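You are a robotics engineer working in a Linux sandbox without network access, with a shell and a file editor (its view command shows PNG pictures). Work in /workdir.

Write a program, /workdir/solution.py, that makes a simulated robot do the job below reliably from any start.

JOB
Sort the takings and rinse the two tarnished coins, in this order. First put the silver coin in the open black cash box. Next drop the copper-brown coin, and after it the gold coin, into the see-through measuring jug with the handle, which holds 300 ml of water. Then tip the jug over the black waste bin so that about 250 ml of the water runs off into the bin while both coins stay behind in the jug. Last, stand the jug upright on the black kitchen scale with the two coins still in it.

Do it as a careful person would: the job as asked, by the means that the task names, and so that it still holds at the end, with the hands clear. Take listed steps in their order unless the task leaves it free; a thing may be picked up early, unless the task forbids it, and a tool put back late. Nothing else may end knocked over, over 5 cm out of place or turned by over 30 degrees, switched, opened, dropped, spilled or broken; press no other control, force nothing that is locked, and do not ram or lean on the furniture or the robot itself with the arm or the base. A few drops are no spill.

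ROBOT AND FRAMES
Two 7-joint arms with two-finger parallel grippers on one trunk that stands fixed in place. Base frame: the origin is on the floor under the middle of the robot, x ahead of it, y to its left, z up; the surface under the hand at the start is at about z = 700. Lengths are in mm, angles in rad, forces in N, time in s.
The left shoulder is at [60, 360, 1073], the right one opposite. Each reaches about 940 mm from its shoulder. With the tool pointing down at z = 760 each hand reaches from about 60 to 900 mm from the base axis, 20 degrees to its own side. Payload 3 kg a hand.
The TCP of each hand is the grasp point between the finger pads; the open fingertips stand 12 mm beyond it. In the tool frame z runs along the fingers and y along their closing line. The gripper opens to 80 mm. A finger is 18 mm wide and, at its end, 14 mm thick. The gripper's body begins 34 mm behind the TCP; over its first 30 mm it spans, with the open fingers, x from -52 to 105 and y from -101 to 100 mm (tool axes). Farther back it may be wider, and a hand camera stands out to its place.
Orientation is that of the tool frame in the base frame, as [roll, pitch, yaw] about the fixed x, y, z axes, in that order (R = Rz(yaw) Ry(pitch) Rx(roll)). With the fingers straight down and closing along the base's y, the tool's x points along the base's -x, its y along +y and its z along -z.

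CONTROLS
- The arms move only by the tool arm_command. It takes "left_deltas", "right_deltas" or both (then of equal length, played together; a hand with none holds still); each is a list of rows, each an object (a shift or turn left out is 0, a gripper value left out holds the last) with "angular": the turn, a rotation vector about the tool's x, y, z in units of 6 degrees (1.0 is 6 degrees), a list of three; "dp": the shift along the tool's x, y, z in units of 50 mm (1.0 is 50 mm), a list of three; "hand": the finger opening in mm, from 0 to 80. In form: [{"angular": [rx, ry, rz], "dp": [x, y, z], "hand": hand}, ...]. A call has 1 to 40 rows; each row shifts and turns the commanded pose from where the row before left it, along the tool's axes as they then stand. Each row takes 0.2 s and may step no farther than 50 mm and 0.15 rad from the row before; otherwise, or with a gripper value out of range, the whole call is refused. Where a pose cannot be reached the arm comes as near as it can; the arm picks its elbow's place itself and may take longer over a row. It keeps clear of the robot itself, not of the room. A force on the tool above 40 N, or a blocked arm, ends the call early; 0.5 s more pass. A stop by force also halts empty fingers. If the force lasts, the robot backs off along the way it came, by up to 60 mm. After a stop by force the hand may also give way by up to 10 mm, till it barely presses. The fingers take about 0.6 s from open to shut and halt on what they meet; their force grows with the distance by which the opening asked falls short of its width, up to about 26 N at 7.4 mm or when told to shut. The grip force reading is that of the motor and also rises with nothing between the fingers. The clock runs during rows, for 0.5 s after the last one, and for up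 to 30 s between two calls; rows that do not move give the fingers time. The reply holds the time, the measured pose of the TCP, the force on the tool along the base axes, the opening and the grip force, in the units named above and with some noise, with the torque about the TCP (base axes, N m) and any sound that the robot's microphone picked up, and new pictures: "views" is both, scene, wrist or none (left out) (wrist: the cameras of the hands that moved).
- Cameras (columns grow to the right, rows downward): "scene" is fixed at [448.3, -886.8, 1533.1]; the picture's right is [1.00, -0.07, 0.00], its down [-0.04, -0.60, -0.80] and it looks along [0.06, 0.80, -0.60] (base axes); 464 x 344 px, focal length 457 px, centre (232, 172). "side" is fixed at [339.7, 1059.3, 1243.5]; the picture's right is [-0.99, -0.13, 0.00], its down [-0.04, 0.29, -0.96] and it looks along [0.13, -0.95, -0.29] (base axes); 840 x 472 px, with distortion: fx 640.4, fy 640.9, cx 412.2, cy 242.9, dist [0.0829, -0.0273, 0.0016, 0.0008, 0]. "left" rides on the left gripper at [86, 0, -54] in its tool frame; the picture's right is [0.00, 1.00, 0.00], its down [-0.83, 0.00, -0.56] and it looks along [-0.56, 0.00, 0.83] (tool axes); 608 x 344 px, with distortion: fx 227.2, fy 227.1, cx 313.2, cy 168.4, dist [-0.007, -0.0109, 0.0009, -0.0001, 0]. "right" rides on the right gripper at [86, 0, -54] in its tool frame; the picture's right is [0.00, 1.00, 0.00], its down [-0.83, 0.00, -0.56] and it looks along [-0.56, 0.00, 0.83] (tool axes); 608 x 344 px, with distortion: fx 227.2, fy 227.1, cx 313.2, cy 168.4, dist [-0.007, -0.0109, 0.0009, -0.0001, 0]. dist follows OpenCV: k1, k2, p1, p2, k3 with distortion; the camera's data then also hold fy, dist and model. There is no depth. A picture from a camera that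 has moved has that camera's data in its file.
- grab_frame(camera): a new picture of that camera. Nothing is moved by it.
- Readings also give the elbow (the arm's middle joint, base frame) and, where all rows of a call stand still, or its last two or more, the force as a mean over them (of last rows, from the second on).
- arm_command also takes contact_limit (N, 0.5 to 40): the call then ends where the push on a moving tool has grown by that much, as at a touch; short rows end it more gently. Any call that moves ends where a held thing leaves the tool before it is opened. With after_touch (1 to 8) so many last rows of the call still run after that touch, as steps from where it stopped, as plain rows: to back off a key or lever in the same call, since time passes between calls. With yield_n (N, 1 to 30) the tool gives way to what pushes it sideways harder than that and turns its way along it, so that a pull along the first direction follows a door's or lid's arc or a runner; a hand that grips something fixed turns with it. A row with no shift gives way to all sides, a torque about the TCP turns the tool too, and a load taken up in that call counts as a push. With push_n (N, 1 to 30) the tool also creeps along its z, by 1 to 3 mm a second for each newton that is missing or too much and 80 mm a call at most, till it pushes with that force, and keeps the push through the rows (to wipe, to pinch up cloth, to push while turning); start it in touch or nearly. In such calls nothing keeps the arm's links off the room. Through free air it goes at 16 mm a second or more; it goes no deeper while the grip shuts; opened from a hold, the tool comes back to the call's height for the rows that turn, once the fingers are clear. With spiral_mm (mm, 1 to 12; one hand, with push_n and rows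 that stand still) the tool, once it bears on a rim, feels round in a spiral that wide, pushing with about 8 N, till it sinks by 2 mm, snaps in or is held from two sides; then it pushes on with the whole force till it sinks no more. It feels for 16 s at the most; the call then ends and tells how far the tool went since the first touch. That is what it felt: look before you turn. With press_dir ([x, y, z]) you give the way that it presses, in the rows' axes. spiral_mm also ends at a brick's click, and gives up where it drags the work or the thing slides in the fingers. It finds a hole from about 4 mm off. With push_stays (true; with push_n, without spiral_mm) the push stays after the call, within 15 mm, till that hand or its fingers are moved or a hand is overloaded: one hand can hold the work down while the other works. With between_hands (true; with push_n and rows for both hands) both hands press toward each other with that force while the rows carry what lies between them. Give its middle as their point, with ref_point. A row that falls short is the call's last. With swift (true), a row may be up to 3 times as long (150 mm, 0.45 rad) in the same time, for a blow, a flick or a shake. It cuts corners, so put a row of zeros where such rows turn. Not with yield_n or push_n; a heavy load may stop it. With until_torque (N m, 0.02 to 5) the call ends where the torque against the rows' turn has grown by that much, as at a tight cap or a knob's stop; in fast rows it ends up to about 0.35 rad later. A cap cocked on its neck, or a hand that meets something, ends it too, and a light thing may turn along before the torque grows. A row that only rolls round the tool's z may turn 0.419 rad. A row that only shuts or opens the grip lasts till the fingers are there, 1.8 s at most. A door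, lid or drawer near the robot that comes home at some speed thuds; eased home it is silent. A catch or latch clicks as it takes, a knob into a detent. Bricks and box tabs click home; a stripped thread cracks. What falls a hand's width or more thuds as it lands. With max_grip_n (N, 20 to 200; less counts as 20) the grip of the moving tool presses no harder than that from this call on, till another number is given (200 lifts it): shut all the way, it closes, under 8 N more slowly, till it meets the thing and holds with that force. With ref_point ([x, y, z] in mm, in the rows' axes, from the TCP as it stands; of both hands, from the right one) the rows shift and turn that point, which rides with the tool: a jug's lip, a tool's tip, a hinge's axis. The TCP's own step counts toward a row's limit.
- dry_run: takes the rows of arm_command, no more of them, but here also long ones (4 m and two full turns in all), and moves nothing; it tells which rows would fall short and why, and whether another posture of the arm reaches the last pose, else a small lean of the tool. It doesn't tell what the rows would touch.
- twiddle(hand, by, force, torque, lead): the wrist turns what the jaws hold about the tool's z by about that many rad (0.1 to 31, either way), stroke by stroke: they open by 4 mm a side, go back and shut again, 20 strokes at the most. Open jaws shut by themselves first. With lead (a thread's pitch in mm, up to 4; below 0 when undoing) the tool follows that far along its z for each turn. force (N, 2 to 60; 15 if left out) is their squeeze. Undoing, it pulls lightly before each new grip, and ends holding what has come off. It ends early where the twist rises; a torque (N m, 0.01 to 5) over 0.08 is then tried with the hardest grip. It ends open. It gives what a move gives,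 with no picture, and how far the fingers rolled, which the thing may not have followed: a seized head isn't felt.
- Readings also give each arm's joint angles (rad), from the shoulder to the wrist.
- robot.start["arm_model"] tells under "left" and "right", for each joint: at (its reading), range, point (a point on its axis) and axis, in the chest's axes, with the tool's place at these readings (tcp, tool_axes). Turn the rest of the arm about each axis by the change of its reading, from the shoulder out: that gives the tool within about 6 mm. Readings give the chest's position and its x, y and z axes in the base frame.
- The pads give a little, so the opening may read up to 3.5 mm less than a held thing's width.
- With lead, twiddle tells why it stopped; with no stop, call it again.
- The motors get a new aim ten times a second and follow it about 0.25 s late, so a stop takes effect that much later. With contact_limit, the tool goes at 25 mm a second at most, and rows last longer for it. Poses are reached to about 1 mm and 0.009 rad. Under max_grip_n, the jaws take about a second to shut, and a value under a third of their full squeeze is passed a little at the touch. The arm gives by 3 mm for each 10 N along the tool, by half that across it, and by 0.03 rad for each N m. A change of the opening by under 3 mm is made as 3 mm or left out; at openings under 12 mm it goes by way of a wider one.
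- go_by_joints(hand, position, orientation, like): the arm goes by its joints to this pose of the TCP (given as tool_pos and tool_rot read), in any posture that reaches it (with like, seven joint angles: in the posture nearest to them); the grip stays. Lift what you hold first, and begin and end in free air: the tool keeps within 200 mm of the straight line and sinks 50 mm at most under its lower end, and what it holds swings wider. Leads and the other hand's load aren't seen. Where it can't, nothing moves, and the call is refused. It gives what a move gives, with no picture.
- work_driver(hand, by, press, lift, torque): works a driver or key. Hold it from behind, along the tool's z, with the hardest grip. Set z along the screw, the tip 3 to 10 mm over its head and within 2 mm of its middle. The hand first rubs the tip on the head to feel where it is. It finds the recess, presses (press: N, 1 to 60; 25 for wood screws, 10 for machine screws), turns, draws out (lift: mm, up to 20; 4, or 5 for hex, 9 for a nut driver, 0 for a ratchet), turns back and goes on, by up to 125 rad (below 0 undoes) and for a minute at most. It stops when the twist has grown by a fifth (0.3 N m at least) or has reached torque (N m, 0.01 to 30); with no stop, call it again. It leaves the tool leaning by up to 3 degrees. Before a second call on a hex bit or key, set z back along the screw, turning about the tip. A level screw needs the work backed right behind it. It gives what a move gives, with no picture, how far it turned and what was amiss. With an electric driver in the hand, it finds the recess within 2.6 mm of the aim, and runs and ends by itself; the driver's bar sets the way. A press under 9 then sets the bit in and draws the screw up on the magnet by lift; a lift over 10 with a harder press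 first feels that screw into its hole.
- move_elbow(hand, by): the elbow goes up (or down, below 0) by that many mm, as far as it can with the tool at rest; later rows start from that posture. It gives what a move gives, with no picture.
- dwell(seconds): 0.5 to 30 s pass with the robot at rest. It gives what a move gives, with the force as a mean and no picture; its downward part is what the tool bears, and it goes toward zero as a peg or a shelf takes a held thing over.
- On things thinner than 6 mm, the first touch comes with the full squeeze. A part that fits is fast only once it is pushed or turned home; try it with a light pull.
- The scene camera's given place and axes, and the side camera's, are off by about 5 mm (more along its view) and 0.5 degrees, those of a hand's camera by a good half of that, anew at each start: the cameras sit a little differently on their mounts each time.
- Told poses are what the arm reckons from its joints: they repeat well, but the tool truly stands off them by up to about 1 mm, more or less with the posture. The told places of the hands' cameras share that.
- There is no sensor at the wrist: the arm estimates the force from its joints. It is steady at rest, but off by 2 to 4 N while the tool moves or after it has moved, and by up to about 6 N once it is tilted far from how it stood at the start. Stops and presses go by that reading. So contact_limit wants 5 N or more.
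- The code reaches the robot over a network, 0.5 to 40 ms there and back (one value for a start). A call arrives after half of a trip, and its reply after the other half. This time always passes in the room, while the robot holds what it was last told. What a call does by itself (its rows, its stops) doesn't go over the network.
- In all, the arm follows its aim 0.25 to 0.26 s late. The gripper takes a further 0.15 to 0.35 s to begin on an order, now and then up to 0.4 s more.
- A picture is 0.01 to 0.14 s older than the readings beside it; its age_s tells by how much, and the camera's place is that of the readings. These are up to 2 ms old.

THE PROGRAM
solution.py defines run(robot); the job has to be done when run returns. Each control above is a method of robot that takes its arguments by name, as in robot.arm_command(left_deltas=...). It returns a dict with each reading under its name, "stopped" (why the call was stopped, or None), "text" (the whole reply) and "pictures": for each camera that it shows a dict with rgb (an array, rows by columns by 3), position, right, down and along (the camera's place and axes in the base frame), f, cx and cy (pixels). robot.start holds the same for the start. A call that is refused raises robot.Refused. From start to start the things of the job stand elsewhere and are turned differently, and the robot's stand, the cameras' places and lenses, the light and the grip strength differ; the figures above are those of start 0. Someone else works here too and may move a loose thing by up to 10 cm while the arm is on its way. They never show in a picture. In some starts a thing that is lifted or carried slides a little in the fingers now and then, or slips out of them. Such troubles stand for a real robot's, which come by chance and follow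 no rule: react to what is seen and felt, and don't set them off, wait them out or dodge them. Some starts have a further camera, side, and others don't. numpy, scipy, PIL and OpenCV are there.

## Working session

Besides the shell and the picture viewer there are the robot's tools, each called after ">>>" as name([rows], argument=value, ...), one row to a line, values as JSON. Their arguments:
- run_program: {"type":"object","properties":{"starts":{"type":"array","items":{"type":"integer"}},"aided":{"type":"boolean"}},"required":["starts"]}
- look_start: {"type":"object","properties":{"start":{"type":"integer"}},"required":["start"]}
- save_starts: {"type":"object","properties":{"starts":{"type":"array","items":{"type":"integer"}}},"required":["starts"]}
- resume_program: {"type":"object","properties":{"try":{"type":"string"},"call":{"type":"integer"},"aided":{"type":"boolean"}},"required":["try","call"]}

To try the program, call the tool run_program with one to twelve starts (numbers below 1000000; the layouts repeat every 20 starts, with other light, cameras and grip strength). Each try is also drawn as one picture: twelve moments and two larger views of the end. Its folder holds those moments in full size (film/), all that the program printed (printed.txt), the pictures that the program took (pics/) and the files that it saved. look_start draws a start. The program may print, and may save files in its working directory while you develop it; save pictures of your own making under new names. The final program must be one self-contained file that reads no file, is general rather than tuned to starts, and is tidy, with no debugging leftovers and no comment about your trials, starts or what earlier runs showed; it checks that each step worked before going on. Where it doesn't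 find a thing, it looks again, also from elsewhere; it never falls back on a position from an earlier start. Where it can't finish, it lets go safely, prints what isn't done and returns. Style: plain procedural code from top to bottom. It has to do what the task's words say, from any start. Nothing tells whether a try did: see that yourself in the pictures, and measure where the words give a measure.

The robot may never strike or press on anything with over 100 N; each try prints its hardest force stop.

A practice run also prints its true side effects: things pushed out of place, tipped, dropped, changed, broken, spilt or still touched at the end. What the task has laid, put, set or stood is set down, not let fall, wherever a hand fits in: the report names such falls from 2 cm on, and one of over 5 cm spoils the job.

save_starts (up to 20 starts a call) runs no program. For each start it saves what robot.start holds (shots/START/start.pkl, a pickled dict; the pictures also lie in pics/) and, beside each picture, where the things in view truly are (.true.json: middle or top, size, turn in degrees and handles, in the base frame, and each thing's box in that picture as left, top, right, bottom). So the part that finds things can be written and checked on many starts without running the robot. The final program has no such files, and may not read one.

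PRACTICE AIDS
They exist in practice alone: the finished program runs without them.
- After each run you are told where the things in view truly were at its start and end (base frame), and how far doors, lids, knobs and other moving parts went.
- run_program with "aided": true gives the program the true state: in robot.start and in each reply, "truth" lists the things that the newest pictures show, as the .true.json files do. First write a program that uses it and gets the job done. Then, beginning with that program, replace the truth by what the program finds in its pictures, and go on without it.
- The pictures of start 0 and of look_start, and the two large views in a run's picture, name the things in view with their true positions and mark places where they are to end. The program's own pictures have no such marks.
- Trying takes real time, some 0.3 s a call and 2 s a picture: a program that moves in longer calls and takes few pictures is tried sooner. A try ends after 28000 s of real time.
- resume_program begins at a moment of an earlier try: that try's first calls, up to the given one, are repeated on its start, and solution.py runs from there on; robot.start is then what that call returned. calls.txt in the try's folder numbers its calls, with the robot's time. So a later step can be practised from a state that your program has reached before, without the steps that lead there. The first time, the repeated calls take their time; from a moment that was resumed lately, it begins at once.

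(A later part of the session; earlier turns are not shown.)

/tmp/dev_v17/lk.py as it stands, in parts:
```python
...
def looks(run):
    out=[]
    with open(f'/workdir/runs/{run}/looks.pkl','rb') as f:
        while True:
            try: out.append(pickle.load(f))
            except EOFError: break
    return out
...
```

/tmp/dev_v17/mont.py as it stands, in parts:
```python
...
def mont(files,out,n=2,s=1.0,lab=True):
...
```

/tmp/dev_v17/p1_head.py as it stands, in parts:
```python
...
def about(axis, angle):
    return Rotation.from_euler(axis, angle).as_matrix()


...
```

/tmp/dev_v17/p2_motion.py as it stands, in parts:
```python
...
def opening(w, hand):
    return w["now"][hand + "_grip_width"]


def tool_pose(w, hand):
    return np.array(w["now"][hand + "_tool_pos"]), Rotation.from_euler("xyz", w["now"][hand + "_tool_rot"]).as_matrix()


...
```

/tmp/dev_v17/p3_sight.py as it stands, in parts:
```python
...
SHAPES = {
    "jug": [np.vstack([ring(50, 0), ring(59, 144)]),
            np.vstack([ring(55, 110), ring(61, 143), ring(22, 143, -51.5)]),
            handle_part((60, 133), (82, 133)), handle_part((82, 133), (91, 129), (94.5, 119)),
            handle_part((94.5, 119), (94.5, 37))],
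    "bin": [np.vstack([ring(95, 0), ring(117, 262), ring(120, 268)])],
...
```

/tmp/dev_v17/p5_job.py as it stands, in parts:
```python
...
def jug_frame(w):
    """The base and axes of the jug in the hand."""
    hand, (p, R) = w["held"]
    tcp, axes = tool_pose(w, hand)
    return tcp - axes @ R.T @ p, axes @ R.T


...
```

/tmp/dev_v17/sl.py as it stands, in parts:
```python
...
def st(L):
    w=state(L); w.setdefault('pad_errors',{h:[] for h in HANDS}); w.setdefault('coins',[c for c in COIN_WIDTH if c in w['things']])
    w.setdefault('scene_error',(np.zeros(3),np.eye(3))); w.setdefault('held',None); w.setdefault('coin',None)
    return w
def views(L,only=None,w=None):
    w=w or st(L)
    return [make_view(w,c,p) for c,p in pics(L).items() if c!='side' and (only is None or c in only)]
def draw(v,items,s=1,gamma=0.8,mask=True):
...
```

>>> run_program(starts=[61,63,65,67,68,69,71,72], aided=true)

```text
start 61: the program ran to its end; ended at 203 s after 136 calls; force stops 0; side effects: none; picture: runs/017_start61/film.png
truly, at the start (base frame, mm): coin middle [401.0, 26.0, 701.0], turned -22.0 degrees; cash box middle [540.0, -311.0, 726.0], turned -35.0 degrees; coin middle [322.0, -39.0, 701.0], turned -135.0 degrees; measuring jug middle [522.0, -9.0, 772.0], turned 48.0 degrees; coin middle [605.0, 244.0, 701.0], turned -135.0 degrees; waste bin middle [820.0, 311.0, 835.0], turned -135.0 degrees; kitchen scale pan top [819.0, -69.0, 718.0], turned -135.0 degrees
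truly, at the end (base frame, mm): coin middle [537.0, -314.0, 705.0], turned 23.0 degrees; cash box middle [540.0, -311.0, 727.0], turned -35.0 degrees; coin middle [828.0, -102.0, 723.0], turned -125.0 degrees; measuring jug middle [806.0, -59.0, 790.0], turned 128.0 degrees; coin middle [839.0, -96.0, 725.0], turned -7.0 degrees; waste bin middle [820.0, 311.0, 835.0], turned -135.0 degrees; kitchen scale pan top [819.0, -69.0, 718.0], turned -135.0 degrees
truly, parts that move: cash box lid turns from 0 (shut) to 105 (open) degrees: 105 at the start, 105 to 105 on the way, 105 at the end; glass cleaner trigger turns from 0 (shut) to 20 (open) degrees: -0 at the start, -0 to -0 on the way, -0 at the end; kitchen scale tare button slides from 0 (shut) to 2 (open) mm: -0 at the start, -0 to -0 on the way, -0 at the end; cash box key turns from 0 (shut) to 90 (open) degrees: 0 at the start, 0 to 0 on the way, 0 at the end; cupboard door turns from 0 (shut) to 110 (open) degrees: 0 at the start, 0 to 0 on the way, 0 at the end; mailer lid turns from 0 (shut) to 125 (open) degrees: -0 at the start, -0 to -0 on the way, -0 at the end; equals key slides from 0 (shut) to 2 (open) mm: -0 at the start, -0 to -0 on the way, -0 at the end; plus key slides from 0 (shut) to 2 (open) mm: -0 at the start, -0 to -0 on the way, -0 at the end
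Done: the silver coin into the cash box
Done: the copper coin into the jug
Done: the gold coin into the jug
Done: pouring the water off
Done: the jug onto the scale

start 63: the program ran to its end; ended at 224 s after 153 calls; force stops 0; side effects: none; picture: runs/017_start63/film.png
truly, at the start (base frame, mm): coin middle [461.0, 153.0, 701.0], turned -164.0 degrees; cash box middle [570.0, -250.0, 726.0], turned -46.0 degrees; coin middle [392.0, 81.0, 701.0], turned 65.0 degrees; measuring jug middle [594.0, 114.0, 772.0], turned 46.0 degrees; coin middle [640.0, 350.0, 701.0], turned -135.0 degrees; waste bin middle [856.0, 417.0, 835.0], turned -135.0 degrees; kitchen scale pan top [854.0, 37.0, 718.0], turned -135.0 degrees
truly, at the end (base frame, mm): coin middle [560.0, -263.0, 705.0], turned -120.0 degrees; cash box middle [570.0, -250.0, 727.0], turned -46.0 degrees; coin middle [872.0, 9.0, 723.0], turned -164.0 degrees; measuring jug middle [843.0, 48.0, 790.0], turned 129.0 degrees; coin middle [873.0, 8.0, 725.0], turned 2.0 degrees; waste bin middle [856.0, 417.0, 835.0], turned -135.0 degrees; kitchen scale pan top [854.0, 37.0, 718.0], turned -135.0 degrees
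truly, parts that move: cash box lid turns from 0 (shut) to 105 (open) degrees: 105 at the start, 105 to 105 on the way, 105 at the end; glass cleaner trigger turns from 0 (shut) to 20 (open) degrees: -0 at the start, -0 to -0 on the way, -0 at the end; kitchen scale tare button slides from 0 (shut) to 2 (open) mm: -0 at the start, -0 to -0 on the way, -0 at the end; cupboard door turns from 0 (shut) to 110 (open) degrees: 0 at the start, 0 to 0 on the way, 0 at the end; cash box key turns from 0 (shut) to 90 (open) degrees: 0 at the start, 0 to 0 on the way, 0 at the end; mailer lid turns from 0 (shut) to 125 (open) degrees: -0 at the start, -0 to -0 on the way, -0 at the end; equals key slides from 0 (shut) to 2 (open) mm: -0 at the start, -0 to -0 on the way, -0 at the end; plus key slides from 0 (shut) to 2 (open) mm: -0 at the start, -0 to -0 on the way, -0 at the end
Done: the silver coin into the cash box
Done: the copper coin into the jug
Done: the gold coin into the jug
Done: pouring the water off
Done: the jug onto the scale

start 65: the program ran to its end; ended at 213 s after 150 calls; force stops 0; side effects: none; picture: runs/017_start65/film.png
truly, at the start (base frame, mm): coin middle [394.0, 26.0, 701.0], turned 121.0 degrees; cash box middle [520.0, -336.0, 726.0], turned 149.0 degrees; coin middle [338.0, -25.0, 701.0], turned -80.0 degrees; measuring jug middle [538.0, 17.0, 772.0], turned -51.0 degrees; coin middle [605.0, 244.0, 701.0], turned -135.0 degrees; waste bin middle [820.0, 311.0, 835.0], turned -135.0 degrees; kitchen scale pan top [819.0, -69.0, 718.0], turned -135.0 degrees
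truly, at the end (base frame, mm): coin middle [526.0, -324.0, 705.0], turned 29.0 degrees; cash box middle [520.0, -336.0, 727.0], turned 149.0 degrees; coin middle [854.0, -82.0, 723.0], turned 89.0 degrees; measuring jug middle [814.0, -54.0, 790.0], turned 129.0 degrees; coin middle [839.0, -96.0, 724.0], turned 62.0 degrees; waste bin middle [820.0, 311.0, 835.0], turned -135.0 degrees; kitchen scale pan top [819.0, -69.0, 718.0], turned -135.0 degrees
truly, parts that move: glass cleaner trigger turns from 0 (shut) to 20 (open) degrees: -0 at the start, -0 to -0 on the way, -0 at the end; kitchen scale tare button slides from 0 (shut) to 2 (open) mm: -0 at the start, -0 to -0 on the way, -0 at the end; cash box key turns from 0 (shut) to 90 (open) degrees: 0 at the start, 0 to 0 on the way, 0 at the end; cupboard door turns from 0 (shut) to 110 (open) degrees: 0 at the start, 0 to 0 on the way, 0 at the end; cash box lid turns from 0 (shut) to 105 (open) degrees: 105 at the start, 105 to 105 on the way, 105 at the end; mailer lid turns from 0 (shut) to 125 (open) degrees: -0 at the start, -0 to -0 on the way, -0 at the end; equals key slides from 0 (shut) to 2 (open) mm: -0 at the start, -0 to -0 on the way, -0 at the end; plus key slides from 0 (shut) to 2 (open) mm: -0 at the start, -0 to -0 on the way, -0 at the end
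Done: the silver coin into the cash box
Done: the copper coin into the jug
Done: the gold coin into the jug
Done: pouring the water off
Done: the jug onto the scale

start 67: the program ran to its end; ended at 287 s after 191 calls; force stops 0; side effects: none; picture: runs/017_start67/film.png
truly, at the start (base frame, mm): coin middle [378.0, 18.0, 701.0], turned -135.0 degrees; cash box middle [566.0, -332.0, 726.0], turned 135.0 degrees; coin middle [324.0, -52.0, 701.0], turned -156.0 degrees; measuring jug middle [528.0, -8.0, 772.0], turned -9.0 degrees; coin middle [605.0, 244.0, 701.0], turned -135.0 degrees; waste bin middle [820.0, 311.0, 835.0], turned -135.0 degrees; kitchen scale pan top [819.0, -69.0, 718.0], turned -135.0 degrees
truly, at the end (base frame, mm): coin middle [577.0, -324.0, 705.0], turned 165.0 degrees; cash box middle [566.0, -332.0, 727.0], turned 135.0 degrees; coin middle [849.0, -59.0, 723.0], turned 25.0 degrees; measuring jug middle [805.0, -78.0, 790.0], turned -160.0 degrees; coin middle [851.0, -59.0, 725.0], turned 62.0 degrees; waste bin middle [820.0, 311.0, 835.0], turned -135.0 degrees; kitchen scale pan top [819.0, -69.0, 718.0], turned -135.0 degrees
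truly, parts that move: glass cleaner trigger turns from 0 (shut) to 20 (open) degrees: -0 at the start, -0 to -0 on the way, -0 at the end; cash box lid turns from 0 (shut) to 105 (open) degrees: 105 at the start, 105 to 105 on the way, 105 at the end; kitchen scale tare button slides from 0 (shut) to 2 (open) mm: -0 at the start, -0 to -0 on the way, -0 at the end; cash box key turns from 0 (shut) to 90 (open) degrees: 0 at the start, 0 to 0 on the way, 0 at the end; cupboard door turns from 0 (shut) to 110 (open) degrees: 0 at the start, 0 to 0 on the way, 0 at the end; mailer lid turns from 0 (shut) to 125 (open) degrees: -0 at the start, -0 to -0 on the way, -0 at the end; equals key slides from 0 (shut) to 2 (open) mm: -0 at the start, -0 to -0 on the way, -0 at the end; plus key slides from 0 (shut) to 2 (open) mm: -0 at the start, -0 to -0 on the way, -0 at the end
Done: the silver coin into the cash box
Done: the copper coin into the jug
Done: the gold coin into the jug
Done: pouring the water off
Held up: there is no clear way for the jug.
Done: the jug onto the scale

start 68: the program ran to its end; ended at 207 s after 133 calls; force stops 0; side effects: none; picture: runs/017_start68/film.png
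truly, at the start (base frame, mm): coin middle [394.0, -138.0, 701.0], turned 13.0 degrees; cash box middle [661.0, -253.0, 726.0], turned 180.0 degrees; coin middle [405.0, -250.0, 701.0], turned -90.0 degrees; measuring jug middle [530.0, -49.0, 772.0], turned 65.0 degrees; coin middle [405.0, 150.0, 701.0], turned -90.0 degrees; waste bin middle [510.0, 350.0, 835.0], turned -90.0 degrees; kitchen scale pan top [778.0, 80.0, 718.0], turned -90.0 degrees; cash box lid middle [660.0, -383.0, 834.0], turned to 105.0 degrees (shut 0.0, open 105.0)
truly, at the end (base frame, mm): coin middle [666.0, -236.0, 705.0], turned -106.0 degrees; cash box middle [661.0, -253.0, 727.0], turned 180.0 degrees; coin middle [774.0, 48.0, 723.0], turned -59.0 degrees; measuring jug middle [789.0, 95.0, 790.0], turned 73.0 degrees; coin middle [773.0, 47.0, 725.0], turned -39.0 degrees; waste bin middle [510.0, 350.0, 835.0], turned -90.0 degrees; kitchen scale pan top [778.0, 80.0, 718.0], turned -90.0 degrees
truly, parts that move: cash box lid turns from 0 (shut) to 105 (open) degrees: 105 at the start, 105 to 105 on the way, 105 at the end; cash box key turns from 0 (shut) to 90 (open) degrees: 0 at the start, 0 to 0 on the way, 0 at the end; kitchen scale tare button slides from 0 (shut) to 2 (open) mm: -0 at the start, -0 to -0 on the way, -0 at the end; cupboard door turns from 0 (shut) to 110 (open) degrees: 0 at the start, 0 to 0 on the way, 0 at the end; mailer lid turns from 0 (shut) to 125 (open) degrees: -0 at the start, -0 to -0 on the way, -0 at the end; equals key slides from 0 (shut) to 2 (open) mm: -0 at the start, -0 to -0 on the way, -0 at the end; plus key slides from 0 (shut) to 2 (open) mm: -0 at the start, -0 to -0 on the way, -0 at the end; minus key slides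 from 0 (shut) to 2 (open) mm: -0 at the start, -0 to -0 on the way, -0 at the end
Done: the silver coin into the cash box
Done: the copper coin into the jug
Done: the gold coin into the jug
Done: pouring the water off
Done: the jug onto the scale

start 69: the program ran to its end; ended at 319 s after 216 calls; force stops 4, the hardest at 44 N; side effects: none; picture: runs/017_start69/film.png
truly, at the start (base frame, mm): coin middle [378.0, 18.0, 701.0], turned -135.0 degrees; cash box middle [566.0, -318.0, 726.0], turned -53.0 degrees; coin middle [305.0, -76.0, 701.0], turned -163.0 degrees; measuring jug middle [494.0, -24.0, 772.0], turned 15.0 degrees; coin middle [594.0, 239.0, 701.0], turned 152.0 degrees; waste bin middle [820.0, 311.0, 835.0], turned -135.0 degrees; kitchen scale pan top [819.0, -69.0, 718.0], turned -135.0 degrees; cash box lid middle [670.0, -240.0, 834.0], turned to 105.0 degrees (shut 0.0, open 105.0)
truly, at the end (base frame, mm): coin middle [553.0, -330.0, 705.0], turned -107.0 degrees; cash box middle [566.0, -318.0, 727.0], turned -53.0 degrees; coin middle [850.0, -82.0, 723.0], turned -42.0 degrees; measuring jug middle [808.0, -59.0, 790.0], turned 149.0 degrees; coin middle [829.0, -70.0, 723.0], turned 4.0 degrees; waste bin middle [818.0, 311.0, 835.0], turned -137.0 degrees; kitchen scale pan top [819.0, -69.0, 718.0], turned -135.0 degrees
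truly, parts that move: cash box lid turns from 0 (shut) to 105 (open) degrees: 105 at the start, 105 to 105 on the way, 105 at the end; glass cleaner trigger turns from 0 (shut) to 20 (open) degrees: -0 at the start, -0 to -0 on the way, -0 at the end; kitchen scale tare button slides from 0 (shut) to 2 (open) mm: -0 at the start, -0 to -0 on the way, -0 at the end; cash box key turns from 0 (shut) to 90 (open) degrees: 0 at the start, 0 to 0 on the way, 0 at the end; cupboard door turns from 0 (shut) to 110 (open) degrees: 0 at the start, 0 to 0 on the way, 0 at the end; mailer lid turns from 0 (shut) to 125 (open) degrees: -0 at the start, -0 to -0 on the way, -0 at the end; equals key slides from 0 (shut) to 2 (open) mm: -0 at the start, -0 to -0 on the way, -0 at the end; plus key slides from 0 (shut) to 2 (open) mm: -0 at the start, -0 to -0 on the way, -0 at the end
Done: the silver coin into the cash box
Done: the copper coin into the jug
Done: the gold coin into the jug
Held up: the jug could not be stood back on the bench.
Done: pouring the water off
Done: the jug onto the scale

start 71: the program ran to its end; ended at 194 s after 134 calls; force stops 0; side effects: none; picture: runs/017_start71/film.png
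truly, at the start (base frame, mm): coin middle [453.0, 79.0, 701.0], turned 109.0 degrees; cash box middle [547.0, -349.0, 726.0], turned 131.0 degrees; coin middle [369.0, 1.0, 701.0], turned 126.0 degrees; measuring jug middle [534.0, 11.0, 772.0], turned -135.0 degrees; coin middle [605.0, 244.0, 701.0], turned -135.0 degrees; waste bin middle [820.0, 311.0, 835.0], turned -135.0 degrees; kitchen scale pan top [819.0, -69.0, 718.0], turned -135.0 degrees
truly, at the end (base frame, mm): coin middle [561.0, -333.0, 705.0], turned 13.0 degrees; cash box middle [547.0, -349.0, 727.0], turned 131.0 degrees; coin middle [856.0, -74.0, 723.0], turned 111.0 degrees; measuring jug middle [809.0, -63.0, 790.0], turned 151.0 degrees; coin middle [845.0, -96.0, 723.0], turned -112.0 degrees; waste bin middle [820.0, 311.0, 835.0], turned -135.0 degrees; kitchen scale pan top [819.0, -69.0, 718.0], turned -135.0 degrees
truly, parts that move: glass cleaner trigger turns from 0 (shut) to 20 (open) degrees: -0 at the start, -0 to -0 on the way, -0 at the end; kitchen scale tare button slides from 0 (shut) to 2 (open) mm: -0 at the start, -0 to -0 on the way, -0 at the end; cash box key turns from 0 (shut) to 90 (open) degrees: 0 at the start, 0 to 0 on the way, 0 at the end; cupboard door turns from 0 (shut) to 110 (open) degrees: 0 at the start, 0 to 0 on the way, 0 at the end; cash box lid turns from 0 (shut) to 105 (open) degrees: 105 at the start, 105 to 105 on the way, 105 at the end; mailer lid turns from 0 (shut) to 125 (open) degrees: -0 at the start, -0 to -0 on the way, -0 at the end; equals key slides from 0 (shut) to 2 (open) mm: -0 at the start, -0 to -0 on the way, -0 at the end; three key slides from 0 (shut) to 2 (open) mm: -0 at the start, -0 to -0 on the way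, -0 at the end
Done: the silver coin into the cash box
Done: the copper coin into the jug
Done: the gold coin into the jug
Done: pouring the water off
Done: the jug onto the scale

start 72: the program ran to its end; ended at 188 s after 128 calls; force stops 0; side effects: none; picture: runs/017_start72/film.png
truly, at the start (base frame, mm): coin middle [448.0, 152.0, 701.0], turned -177.0 degrees; cash box middle [549.0, -204.0, 726.0], turned -131.0 degrees; coin middle [416.0, 125.0, 701.0], turned 51.0 degrees; measuring jug middle [561.0, 107.0, 772.0], turned -51.0 degrees; coin middle [640.0, 350.0, 701.0], turned -135.0 degrees; waste bin middle [856.0, 417.0, 835.0], turned -135.0 degrees; kitchen scale pan top [854.0, 37.0, 718.0], turned -135.0 degrees
truly, at the end (base frame, mm): coin middle [531.0, -188.0, 705.0], turned 149.0 degrees; cash box middle [549.0, -204.0, 727.0], turned -131.0 degrees; coin middle [884.0, 20.0, 723.0], turned -117.0 degrees; measuring jug middle [847.0, 52.0, 790.0], turned 130.0 degrees; coin middle [876.0, 12.0, 725.0], turned 86.0 degrees; waste bin middle [856.0, 417.0, 835.0], turned -135.0 degrees; kitchen scale pan top [854.0, 37.0, 718.0], turned -135.0 degrees
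truly, parts that move: cash box lid turns from 0 (shut) to 105 (open) degrees: 105 at the start, 105 to 105 on the way, 105 at the end; glass cleaner trigger turns from 0 (shut) to 20 (open) degrees: -0 at the start, -0 to -0 on the way, -0 at the end; cash box key turns from 0 (shut) to 90 (open) degrees: 0 at the start, 0 to 0 on the way, 0 at the end; kitchen scale tare button slides from 0 (shut) to 2 (open) mm: -0 at the start, -0 to -0 on the way, -0 at the end; cupboard door turns from 0 (shut) to 110 (open) degrees: 0 at the start, 0 to 0 on the way, 0 at the end; mailer lid turns from 0 (shut) to 125 (open) degrees: -0 at the start, -0 to -0 on the way, -0 at the end; equals key slides from 0 (shut) to 2 (open) mm: -0 at the start, -0 to -0 on the way, -0 at the end; plus key slides from 0 (shut) to 2 (open) mm: -0 at the start, -0 to -0 on the way, -0 at the end
Done: the silver coin into the cash box
Done: the copper coin into the jug
Done: the gold coin into the jug
Done: pouring the water off
Done: the jug onto the scale
```

```bash
cd /workdir/dev; python3 sumr.py 017 | cut -c1-230
```

```text
== 017_start61 done 5 calls/time ['136', '203.2'] []
== 017_start63 done 5 calls/time ['153', '224.3'] []
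    check copper 56.7 copper e1.0 y0
    check copper 21.9 copper e2.2 y0
== 017_start65 done 5 calls/time ['150', '213.1'] []
    check copper 59.8 copper e25.1 y0 BAD
    check copper 26.0 copper e0.8 y0
== 017_start67 done 5 calls/time ['191', '287.5'] ['Held up: there is no clear way for the jug.']
    check gold 55.9 gold e2.9 y0
    check gold 26.8 gold e0.8 y0
== 017_start68 done 5 calls/time ['133', '206.7'] []
== 017_start69 done 5 calls/time ['216', '319.4'] ['Held up: the jug could not be stood back on the bench.']
    102 148.2 move<reach<carry_jug<bring_over_bin left 28 [784.3, 467.8, 1111.8] [-3.109, 0.005, 2.877] F [-1.7, - |  stopped in row 28 (left hand): the held thing left the tool; the commanded pose is now the measured
    grip [-22.4   0.    0.2] centre [ 774.  429. 1069.] yaw 75 tilt 1.2 true ([767.0, 428.0, 1042.0], 100.0, 1)
    grip [-23.  -0.   0.] centre [490. -19. 817.] yaw 57 tilt 0.4 true ([483.0, -16.0, 778.0], 90.0, 3)
    107 161.9 move<reach<stand_jug<restand_jug left 4 [513.9, 13.3, 848.4] [-3.082, 0.01, 2.559] F [-0.7, -1.5, -2 |  stopped in row 4 (left hand): the force on the tool passed its limit at 40 N (the readings are from
    grip [-22.9  -0.   -0.3] centre [488. -20. 817.] yaw 56 tilt 0.4 true ([481.0, -16.0, 781.0], 90.0, 3)
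    grip [-22.5  -0.   -0.2] centre [490. -20. 817.] yaw 57 tilt 0.0 true ([483.0, -16.0, 782.0], 90.0, 3)
    114 167.4 move<reach<stand_jug<restand_jug left 2 [513.5, 13.7, 846.4] [-3.091, 0.007, 2.555] F [-0.2, 0.3, -4 |  stopped in row 2 (left hand): the force on the tool passed its limit at 44 N (the readings are from
    grip [-21.9  -0.    1. ] centre [488. -21. 817.] yaw 57 tilt 0.6 true ([481.0, -16.0, 786.0], 90.0, 2)
    grip [-22.   -0.    0.3] centre [490. -20. 817.] yaw 57 tilt 0.2 true ([483.0, -15.0, 785.0], 90.0, 3)
    121 173.2 move<reach<stand_jug<restand_jug left 1 [516.3, 13.7, 842.0] [-3.099, 0.005, 2.551] F [-0.4, 1.6, 4. |  stopped in row 1 (left hand): the force on the tool passed its limit at 43 N (the readings are from
    grip [-21.5  -0.   -0.2] centre [488. -20. 817.] yaw 56 tilt 0.9 true ([481.0, -14.0, 789.0], 90.0, 4)
    grip [-21.9  -0.    0.1] centre [489. -19. 818.] yaw 56 tilt 0.3 true ([483.0, -14.0, 790.0], 90.0, 3)
    129 179.5 move<reach<stand_jug<restand_jug left 1 [513.2, 14.1, 838.5] [-3.101, 0.007, 2.557] F [-3.0, -0.4, - |  stopped in row 1 (left hand): the force on the tool passed its limit at 41 N (the readings are from
    grip [-21.8  -0.   -0.3] centre [489. -20. 817.] yaw 57 tilt 0.4 true ([482.0, -14.0, 794.0], 90.0, 3)
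    grip [-23.4  -0.   -1.6] centre [499. -27. 817.] yaw 17 tilt 2.6 true ([493.0, -19.0, 794.0], 50.0, 3)
    grip [-24.5  -0.   -0.2] centre [497. -27. 815.] yaw 17 tilt 1.3 true ([488.0, -20.0, 794.0], 50.0, 0)
    grip [-25.1  -0.    0.7] centre [496. -27. 816.] yaw 16 tilt 1.0 true ([486.0, -21.0, 798.0], 50.0, 1)
    grip [-24.4  -0.    3. ] centre [493. -27. 815.] yaw 16 tilt 0.2 true ([483.0, -21.0, 799.0], 50.0, 2)
    grip [-26.9  -0.   12.6] centre [497. -27. 808.] yaw 16 tilt 0.1 true ([485.0, -22.0, 801.0], 50.0, 2)
    grip [-1.4  0.   6.2] centre [ 801.  199. 1090.] yaw -90 tilt 62.1 true ([800.0, 199.0, 1089.0], -90.0, 62)
    grip [-0.9  0.   6.5] centre [ 801.  208. 1081.] yaw -90 tilt 72.3 true ([801.0, 208.0, 1081.0], -89.0, 72)
    grip [-1.   0.   6.2] centre [ 801.  215. 1078.] yaw -88 tilt 77.7 true ([801.0, 215.0, 1077.0], -87.0, 78)
    grip [ 1.3  0.  13.3] centre [812. -59. 842.] yaw 140 tilt 0.6 true ([811.0, -59.0, 840.0], 148.0, 1)
    check jug 8.8 jug e3.5 y-1 [380.67   0.62]
== 017_start71 done 5 calls/time ['134', '194.4'] []
== 017_start72 done 5 calls/time ['128', '187.5'] []
```

```bash
cd /workdir; awk '/arrived gold/{f=1} f' runs/017_start69/trace.txt | sed 's/ q \[.*\] / /' | cut -c1-190 | head -48
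```

```text
  arrived gold released True -> True calls 1 [489.0, -21.0, 706.0] 
90 124.9 set_opening<take_jug<get_jug<bring_over_bin left 1 [489.7, -19.7, 942.8] [3.142, -0.002, -2.358] F [-0.7, -1.4, 1.7] w 76.2  
91 128.9 move<reach<travel<take_jug left 16 [557.5, -6.3, 944.4] [3.138, -0.002, 1.838] F [0.0, 0.1, 1.9] w 76.2  
92 129.7 move<reach<take_jug<get_jug left 1 [557.7, -6.3, 943.2] [3.138, -0.002, 1.831] F [-0.5, 0.4, 1.9] w 76.2  
  check jug 4.8 jug e3.7 y1 [664.88   0.82]
94 131.5 move<reach<take_jug<get_jug left 4 [556.8, -10.4, 876.6] [-3.136, -0.002, 1.845] F [-1.2, 1.7, 2.7] w 76.2  
  check jug 1.3 jug e4.0 y1 [666.95   0.71]
96 132.7 move<reach<take_jug<get_jug left 1 [556.1, -9.5, 872.3] [3.14, 0.003, 1.862] F [-1.0, 0.3, 1.4] w 76.2  
97 135.8 move<take_jug<get_jug<bring_over_bin left 13 [556.9, -9.4, 813.4] [3.14, 0.002, 1.855] F [-1.0, -0.5, 1.0] w 76.2  
98 137.7 set_opening<take_jug<get_jug<bring_over_bin left 1 [556.7, -9.3, 814.3] [-3.14, 0.003, 1.852] F [-1.6, 0.7, 4.2] w 48.6  
   TRUTH copper moved [473. -30.] -> [476. -31.] [476.0, -31.0, 710.0] -146.0 2
   TRUTH gold moved [491. -22.] -> [494. -22.] [494.0, -22.0, 712.0] -163.0 5
99 139.2 move<take_jug<get_jug<bring_over_bin left 5 [555.8, -9.2, 823.5] [3.133, -0.004, 1.861] F [-0.3, 0.1, -2.4] w 48.0  
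100 140.7 move<take_jug<get_jug<bring_over_bin left 5 [557.0, -9.4, 861.0] [-3.136, 0.001, 1.859] F [-1.4, 0.6, -3.3] w 48.0  
  grip [-2.3  0.  -1.3] centre [499. -27. 820.] yaw 17 tilt 0.8 true ([498.0, -26.0, 817.0], 17.0, 2)
   TRUTH copper moved [476. -32.] -> [769. 405.] [769.0, 405.0, 975.0] -67.0 1
   TRUTH jug moved [484. -30.] -> [769. 414.] [767.0, 428.0, 1042.0] 100.0 1
   TRUTH gold moved [494. -24.] -> [763. 427.] [763.0, 427.0, 976.0] -83.0 5
   TRUTH bin moved [820. 311.] -> [818. 315.] [818.0, 315.0, 837.0] -136.0 1
102 148.2 move<reach<carry_jug<bring_over_bin left 28 [784.3, 467.8, 1111.8] [-3.109, 0.005, 2.877] F [-1.7, -0.3, 4.8] w 4.8 stopped in row 28 (left hand): the held thing left the tool; the
  grip [-22.4   0.    0.2] centre [ 774.  429. 1069.] yaw 75 tilt 1.2 true ([767.0, 428.0, 1042.0], 100.0, 1)
   TRUTH copper moved [769. 405.] -> [480. -34.] [480.0, -34.0, 706.0] -77.0 2
   TRUTH jug moved [769. 414.] -> [482. -27.] [482.0, -13.0, 774.0] 90.0 2
   TRUTH gold moved [763. 427.] -> [479. -10.] [479.0, -10.0, 708.0] -95.0 4
   TRUTH bin moved [818. 315.] -> [818. 311.] [818.0, 311.0, 835.0] -137.0 0
104 159.6 move<reach<carry_jug<restand_jug left 35 [512.5, 18.6, 853.0] [-3.093, -0.002, 2.55] F [-0.2, 0.4, 2.4] w 2.9  
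   TRUTH jug moved [482. -27.] -> [483. -30.] [483.0, -16.0, 778.0] 90.0 3
105 160.3 move<reach<carry_jug<restand_jug left 1 [512.4, 15.1, 858.0] [-3.089, -0.007, 2.561] F [-0.3, 0.5, -3.3] w 2.9  
  grip [-23.  -0.   0.] centre [490. -19. 817.] yaw 57 tilt 0.4 true ([483.0, -16.0, 778.0], 90.0, 3)
   TRUTH copper moved [481. -35.] -> [482. -42.] [482.0, -42.0, 705.0] -77.0 0
   TRUTH jug moved [483. -30.] -> [483. -34.] [483.0, -20.0, 773.0] 90.0 0
   TRUTH gold moved [480. -11.] -> [481. -18.] [481.0, -18.0, 707.0] -95.0 5
107 161.9 move<reach<stand_jug<restand_jug left 4 [513.9, 13.3, 848.4] [-3.082, 0.01, 2.559] F [-0.7, -1.5, -2.8] w 2.9 stopped in row 4 (left hand): the force on the tool passed its limit a
108 163.2 move<touch_down<stand_jug<restand_jug left 32 [514.2, 14.0, 848.1] [-3.079, 0.009, 2.559] F [-1.4, -0.9, -2.1] w 2.9 stopped in row 4 (left hand): the force on the tool changed by 
   TRUTH copper moved [482. -42.] -> [480. -35.] [480.0, -35.0, 713.0] -77.0 3
   TRUTH jug moved [483. -34.] -> [481. -30.] [481.0, -16.0, 782.0] 90.0 3
   TRUTH gold moved [481. -18.] -> [479. -11.] [479.0, -11.0, 715.0] -96.0 3
109 164.0 move<stand_jug<restand_jug<get_jug left 1 [511.2, 13.9, 858.7] [-3.103, -0.005, 2.55] F [0.5, 0.2, -3.3] w 2.9  
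  grip [-22.9  -0.   -0.3] centre [488. -20. 817.] yaw 56 tilt 0.4 true ([481.0, -16.0, 781.0], 90.0, 3)
111 165.2 move<reach<carry_jug<restand_jug left 1 [512.7, 14.1, 858.6] [-3.1, 0.0, 2.559] F [0.1, -1.4, -3.5] w 2.9  
  grip [-22.5  -0.   -0.2] centre [490. -20. 817.] yaw 57 tilt 0.0 true ([483.0, -16.0, 782.0], 90.0, 3)
   TRUTH copper moved [482. -36.] -> [480. -41.] [480.0, -41.0, 705.0] -77.0 0
   TRUTH jug moved [483. -30.] -> [482. -33.] [482.0, -19.0, 773.0] 90.0 0
   TRUTH gold moved [481. -12.] -> [479. -17.] [479.0, -17.0, 706.0] -95.0 6
113 166.6 move<reach<stand_jug<restand_jug left 4 [512.9, 14.5, 847.5] [-3.089, 0.009, 2.557] F [-6.0, 9.7, 35.0] w 2.9  
   TRUTH gold moved [479. -17.] -> [481. -15.] [481.0, -15.0, 707.0] -95.0 5
114 167.4 move<reach<stand_jug<restand_jug left 2 [513.5, 13.7, 846.4] [-3.091, 0.007, 2.555] F [-0.2, 0.3, -4.1] w 2.9 stopped in row 2 (left hand): the force on the tool passed its limit a
115 168.7 move<touch_down<stand_jug<restand_jug left 31 [514.1, 14.8, 846.0] [-3.088, 0.008, 2.557] F [-0.9, -0.9, -2.1] w 2.9 stopped in row 4 (left hand): the force on the tool changed by 
```

```bash
cd /workdir; awk '/arrived gold/{f=1} f' runs/017_start67/trace.txt | cut -c1-200 | tail -52 | head -30
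```

```text
143 200.7 move<reach<tip_jug<pour_off left 12 [784.0, 469.2, 1116.1] [-3.093, -0.004, 2.878] F [-1.7, -0.1, -3.5] w 47.7 q [-2.81, -0.87, 2.13, 0.94, 0.74, 1.66, -0.68]  
144 201.4 move<reach<tip_jug<pour_off left 1 [783.4, 469.0, 1113.3] [-3.093, 0.002, 2.887] F [-1.8, 0.9, -2.9] w 47.7 q [-2.79, -0.86, 2.13, 0.97, 0.74, 1.64, -0.68]  
145 202.1 move<reach<tip_jug<pour_off left 1 [784.3, 470.3, 1114.5] [-3.087, 0.0, 2.878] F [-1.1, -0.1, -1.1] w 47.7 q [-2.81, -0.87, 2.13, 0.95, 0.74, 1.65, -0.68]  
   TRUTH copper moved [755. 360.] -> [477.  -1.] [477.0, -1.0, 749.0] 175.0 1
   TRUTH jug moved [764. 395.] -> [513.  -6.] [527.0, -8.0, 816.0] -9.0 1
   TRUTH gold moved [753. 359.] -> [476.   0.] [476.0, 0.0, 751.0] -148.0 1
146 208.8 move<reach<carry_jug<restand_jug left 28 [589.7, -16.1, 858.2] [-3.095, 0.003, 1.427] F [-1.5, -0.7, -0.8] w 47.7 q [-1.93, -0.73, 2.46, 1.76, 0.6, 0.91, -1.46]  
  grip [-2.1 -0.  -0.7] centre [529.  -7. 817.] yaw -8 tilt 0.2 true ([527.0, -8.0, 816.0], -9.0, 1)
148 210.2 move<reach<stand_jug<restand_jug left 4 [590.2, -16.0, 831.8] [-3.094, -0.003, 1.428] F [-2.4, 0.1, -1.1] w 47.7 q [-1.95, -0.78, 2.48, 1.74, 0.63, 0.88, -1.48]  
149 213.7 move<touch_down<stand_jug<restand_jug left 22 [590.7, -16.6, 815.1] [-3.089, -0.005, 1.419] F [-0.1, -0.1, -0.6] w 47.7 q [-1.96, -0.82, 2.5, 1.73, 0.65, 0.87, -1.49] stopped in row 15 (left
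   TRUTH gold moved [476.   2.] -> [479.   2.] [479.0, 2.0, 707.0] -149.0 0
150 215.1 set_opening<stand_jug<restand_jug<let_go_safely left 1 [590.7, -16.6, 815.1] [-3.089, -0.005, 1.419] F [0.3, 0.6, 1.5] w 53.8 q [-1.96, -0.82, 2.5, 1.73, 0.65, 0.87, -1.49]  
151 216.4 set_opening<stand_jug<restand_jug<let_go_safely left 1 [590.7, -16.6, 815.1] [-3.089, -0.005, 1.419] F [0.3, 0.7, 1.6] w 75.8 q [-1.96, -0.82, 2.5, 1.73, 0.65, 0.87, -1.49]  
152 219.3 move<stand_jug<restand_jug<let_go_safely left 12 [593.9, -16.5, 945.0] [-3.091, -0.005, 1.419] F [-0.3, 0.1, 0.3] w 75.8 q [-1.88, -0.62, 2.36, 1.71, 0.51, 1.07, -1.42]  
153 220.2 set_opening<survey<run<<module> left 1 [593.9, -16.5, 945.1] [-3.091, -0.005, 1.419] F [-0.4, 0.0, 0.2] w 79.7 q [-1.88, -0.62, 2.36, 1.71, 0.51, 1.07, -1.42]  
154 221.7 set_opening<survey<run<<module> right 1 [520.6, -558.7, 1281.8] [3.14, 0.347, -1.89] F [0.8, -0.2, -0.4] w 80.0 q [0.25, -0.18, -0.71, 1.7, 0.23, 1.63, -1.7]  
158 226.9 move<reach<travel<survey left 22 [419.2, 170.6, 1199.6] [-3.14, -0.251, -3.038] F [-1.5, -2.1, 3.2] w 79.7 q [-1.74, 0.52, 2.37, 2.07, -0.17, 1.64, 0.83]  
160 229.2 move<reach<travel<survey left 7 [650.4, 198.2, 1179.8] [-3.141, -0.225, 3.093] F [0.7, -1.2, 1.2] w 79.7 q [-2.13, -0.55, 2.05, 1.28, 0.47, 1.81, -0.06]  
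162 232.2 move<reach<travel<park left 11 [520.1, 560.9, 1279.1] [3.136, 0.354, 1.882] F [-0.7, -0.5, -0.1] w 79.7 q [-1.95, 0.84, 2.02, 1.69, -0.43, 1.68, -1.18]  
163 234.1 lift_elbow<park<survey<run left 0 [520.6, 560.6, 1279.4] [3.136, 0.352, 1.885] F [-1.1, 0.2, 0.8] w 79.7 q [-2.74, 0.21, 2.3, 1.7, 0.2, 1.61, -1.68]  
164 237.3 move<reach<travel<survey right 12 [419.8, -169.3, 1200.4] [-3.138, -0.25, 3.039] F [0.3, -0.5, 0.2] w 80.0 q [0.18, -0.35, 0.21, 2.06, 0.18, 1.64, 0.46]  
166 239.7 move<reach<travel<survey right 7 [650.2, -199.8, 1178.9] [3.135, -0.22, -3.086] F [-1.6, -0.9, -0.4] w 80.0 q [0.13, 0.33, 0.16, 1.31, 0.0, 1.71, 0.22]  
  SURVEY missing [] ['bin e2.7 y0', 'jug e1.6 y0', 'scale e3.1 y-0', 'box e3.6 y-0'] {'bin': [822.62, 310.52, 0.0], 'jug': [514.55, -4.1, -0.17], 'scale': [820.98, -71.45, -2.36], 'box': [566.17, -335
168 250.0 set_opening<take_jug<get_jug<weigh_jug right 1 [650.1, -200.3, 1179.2] [3.135, -0.218, -3.086] F [-1.5, -0.8, -0.9] w 76.2 q [0.12, 0.33, 0.16, 1.31, 0.0, 1.71, 0.22]  
169 253.0 move<reach<travel<take_jug right 11 [591.6, -17.2, 944.1] [3.138, -0.005, -1.742] F [-0.8, 0.0, 0.8] w 76.2 q [0.23, 0.42, 0.38, 1.86, -0.2, 0.9, -0.7]  
170 253.7 move<reach<take_jug<get_jug right 1 [591.0, -17.3, 943.9] [-3.138, 0.0, -1.742] F [-0.1, 0.3, 0.6] w 76.2 q [0.23, 0.42, 0.38, 1.88, -0.2, 0.88, -0.7]  
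  check jug 1.5 jug e2.2 y-1 [600.64   0.76]
172 255.4 move<reach<take_jug<get_jug right 4 [591.1, -17.2, 875.8] [3.139, 0.007, -1.752] F [0.3, 0.4, 1.7] w 76.2 q [0.25, 0.53, 0.35, 1.9, -0.24, 0.75, -0.66]  
  check jug 1.9 jug e1.8 y-1 [641.03   0.7 ]
174 256.6 move<reach<take_jug<get_jug right 1 [589.9, -18.0, 872.4] [-3.138, 0.0, -1.761] F [0.7, -0.5, 1.1] w 76.2 q [0.26, 0.53, 0.34, 1.9, -0.25, 0.75, -0.64]  
```

```bash
cd /workdir; ls runs/017_start69/film runs/017_start69/pics | head -30; sed -n 98,106p runs/017_start69/calls.txt; cat dev/sl.py | head -60; cat dev/mont.py
```

```text
runs/017_start69/film:
00_0s.png
01_16s.png
02_40s.png
03_61s.png
04_79s.png
05_95s.png
06_112s.png
07_139s.png
08_178s.png
09_222s.png
10_271s.png
11_319s.png

runs/017_start69/pics:
000_left.json
000_left.png
000_right.json
000_right.png
000_scene.json
000_scene.png
000_side.json
000_side.png
001_scene.json
001_scene.png
002_left.json
002_left.png
003_right.json
003_right.png
007_left.json
98 137.7 s arm_command
99 139.2 s arm_command
100 140.7 s arm_command
101 140.7 s grab_frame
102 148.2 s arm_command
103 148.2 s grab_frame
104 159.6 s arm_command
105 160.3 s arm_command
106 160.3 s grab_frame
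import sys,time,glob,os; sys.path.insert(0,'/workdir/dev')
from lk import *
from mont import mont
for f in ('p1_head.py','p2_motion.py','p3_sight.py','p4_plan.py','p5_job.py'): exec(compile(open('/workdir/dev/'+f).read(),f,'exec'))
RUNS=sorted(p.split('/')[-2] for p in glob.glob('/workdir/runs/*/looks.pkl'))
NEW=[r for r in RUNS if r>='011']
def st(L):
    w=state(L); w.setdefault('pad_errors',{h:[] for h in HANDS}); w.setdefault('coins',[c for c in COIN_WIDTH if c in w['things']])
    w.setdefault('scene_error',(np.zeros(3),np.eye(3))); w.setdefault('held',None); w.setdefault('coin',None)
    return w
def views(L,only=None,w=None):
    w=w or st(L)
    return [make_view(w,c,p) for c,p in pics(L).items() if c!='side' and (only is None or c in only)]
def draw(v,items,s=1,gamma=0.8,mask=True):
    im=np.clip((v['rgb'][:,:,::-1]/255)**gamma*255,0,255)
    if mask: im=im*(0.6+0.4*v['free'][...,None])
    im=cv2.resize(np.uint8(im),None,fx=s,fy=s,interpolation=cv2.INTER_CUBIC)
    for parts,frame,col in items:
        vv=dict(v,free=np.ones_like(v['free']))
        _,px,n=outline(vv,parts,frame,4)
        for p,q in zip(px,n):
            cv2.circle(im,np.int32(np.round((p+0.5)*s-0.5)),1 if s>1.5 else 0,col,-1)
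    return im
def crop(v,im,X,half,s):
    c=np.int32(project(v,np.array(X,float))[0]*s); h=int(half*s)
    im=cv2.copyMakeBorder(im,h,h,h,h,cv2.BORDER_CONSTANT); c=np.clip(c,0,np.array(im.shape[1::-1])-2*h)
    return im[c[1]:c[1]+2*h,c[0]:c[0]+2*h]
np.set_printoptions(precision=2,suppress=True,linewidth=200)
import sys,cv2,numpy as np
def mont(files,out,n=2,s=1.0,lab=True):
    ims=[cv2.imread(f) if isinstance(f,str) else f for f in files]
    ims=[cv2.resize(i,None,fx=s,fy=s,interpolation=cv2.INTER_CUBIC if s>1 else cv2.INTER_AREA) for i in ims]
    H=max(i.shape[0] for i in ims);W=max(i.shape[1] for i in ims);o=[]
    for f,i in zip(files,ims):
        a=np.zeros((H,W,3),np.uint8);a[:i.shape[0],:i.shape[1]]=i
        if lab and isinstance(f,str): cv2.putText(a,f.split('/')[-1][:-4],(4,14),0,0.5,(0,255,255),1)
        o.append(a)
    while len(o)%n:o.append(np.zeros_like(o[0]))
    cv2.imwrite(out,np.vstack([np.hstack(o[j:j+n]) for j in range(0,len(o),n)]))
if __name__=='__main__':
    mont(sys.argv[4:],sys.argv[1],int(sys.argv[2]),float(sys.argv[3]))
```

```bash
cd /workdir; cat dev/lk.py; ls runs/017_start69/pics | grep png | sed -n 48,62p | tr '\n' ' '; P=runs/017_start69/pics; python3 dev/mont.py v/a.png 2 1 $P/101_left.png $P/103_left.png $P/106_left.png runs/017_start69/film/08_178s.png
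```

```text
import pickle,cv2,numpy as np,glob,sys
def looks(run):
    out=[]
    with open(f'/workdir/runs/{run}/looks.pkl','rb') as f:
        while True:
            try: out.append(pickle.load(f))
            except EOFError: break
    return out
def pics(L):
    return {c:dict(p,rgb=cv2.imdecode(p['rgb'],1)) for c,p in L['pictures'].items()}
def state(L):
    import copy
    w=copy.deepcopy(L['state']); w['now']=dict(L['now']); w['robot']=None; return w
147_left.png 149_left.png 156_left.png 158_left.png 165_left.png 167_left.png 173_left.png 175_left.png 184_scene.png 185_left.png 186_right.png 189_left.png 191_left.png 195_right.png 197_right.png [ WARN:0@0.010] global loadsave.cpp:275 findDecoder imread_('runs/017_start69/pics/101_left.png'): can't open/read file: check file path/integrity
[ WARN:0@0.010] global loadsave.cpp:275 findDecoder imread_('runs/017_start69/pics/103_left.png'): can't open/read file: check file path/integrity
Traceback (most recent call last):
  File "/workdir/dev/mont.py", line 13, in <module>
    mont(sys.argv[4:],sys.argv[1],int(sys.argv[2]),float(sys.argv[3]))
    ~~~~^^^^^^^^^^^^^^^^^^^^^^^^^^^^^^^^^^^^^^^^^^^^^^^^^^^^^^^^^^^^^^
  File "/workdir/dev/mont.py", line 4, in mont
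    ims=[cv2.resize(i,None,fx=s,fy=s,interpolation=cv2.INTER_CUBIC if s>1 else cv2.INTER_AREA) for i in ims]
         ~~~~~~~~~~^^^^^^^^^^^^^^^^^^^^^^^^^^^^^^^^^^^^^^^^^^^^^^^^^^^^^^^^^^^^^^^^^^^^^^^^^^^
cv2.error: OpenCV(4.12.0) /io/opencv/modules/imgproc/src/resize.cpp:4208: error: (-215:Assertion failed) !ssize.empty() in function 'resize'
```

View /workdir/v/a.png

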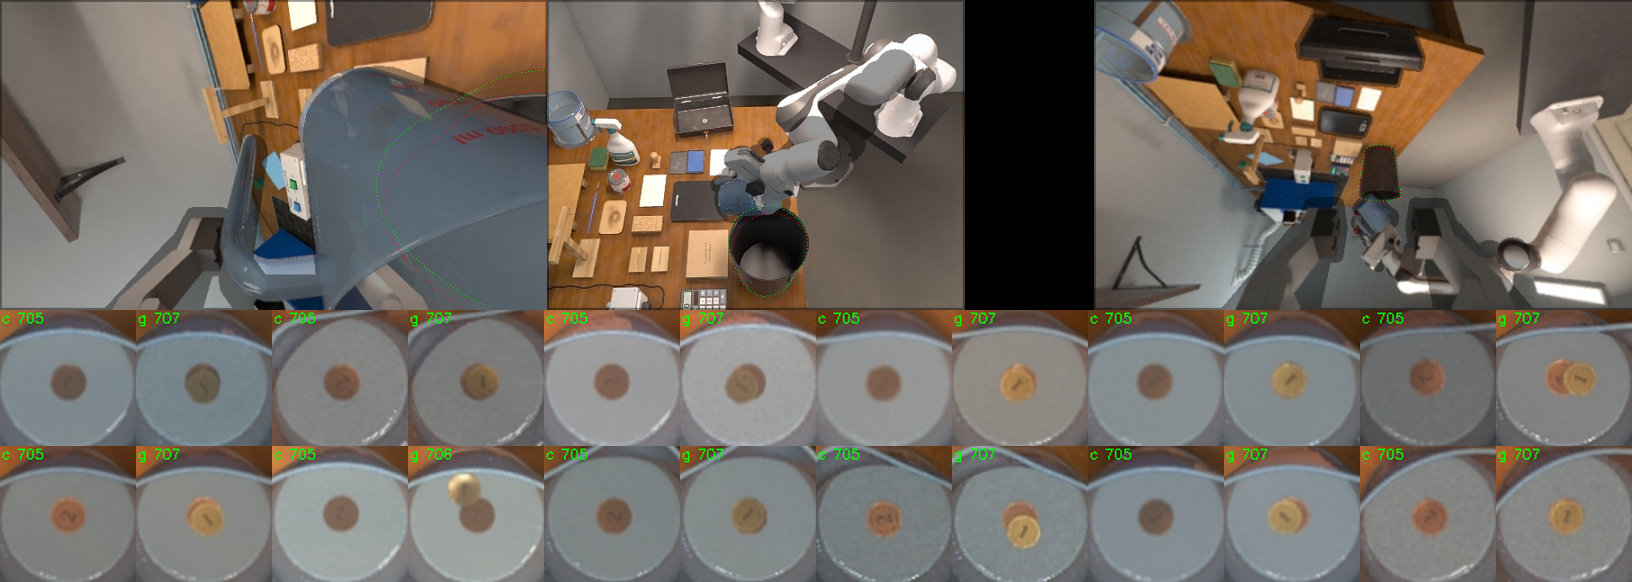

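```bash
cd /workdir/dev; cat > h1.py <<'E'
from sl import *
Ls=[L for L in looks('017_start69') if L['tag']=='check_grip']
print(len(Ls))
ims=[]
for i in (0,1,2,9,13):
    L=Ls[i]; w=st(L); v=views(L,w=w)[0]
    t=L['raw']['jug']; yaw=np.radians(t['yaw'])
    fr=(np.array(t['centre'])-about('z',yaw)@[14.2,0,72.5],about('z',yaw))
    ims.append(draw(v,[(SHAPES['jug'],jug_frame(w),(0,0,255)),(SHAPES['jug'],fr,(0,255,0))]))
    tcp,R=tool_pose(w,L['state']['held'][0]); print(i,L['now']['time_s'],opening(w,'left'),(tcp-fr[0])@fr[1])
ims.append(cv2.imread('/workdir/runs/017_start69/film/08_178s.png'))
mont(ims,'/workdir/v/a.png',2,1)
E
python3 h1.py
```

```text
22
0 140.7 48.0 [ 75.48  -1.38 116.5 ]
1 148.2 4.8 [ 50.39 -23.95 142.3 ]
2 160.3 2.9 [ 45.3 -29.4 152.5]
9 181.2 2.9 [ 43.2 -30.4 137.3]
13 195.6 2.9 [ 48.64 -33.89 133.3 ]
```

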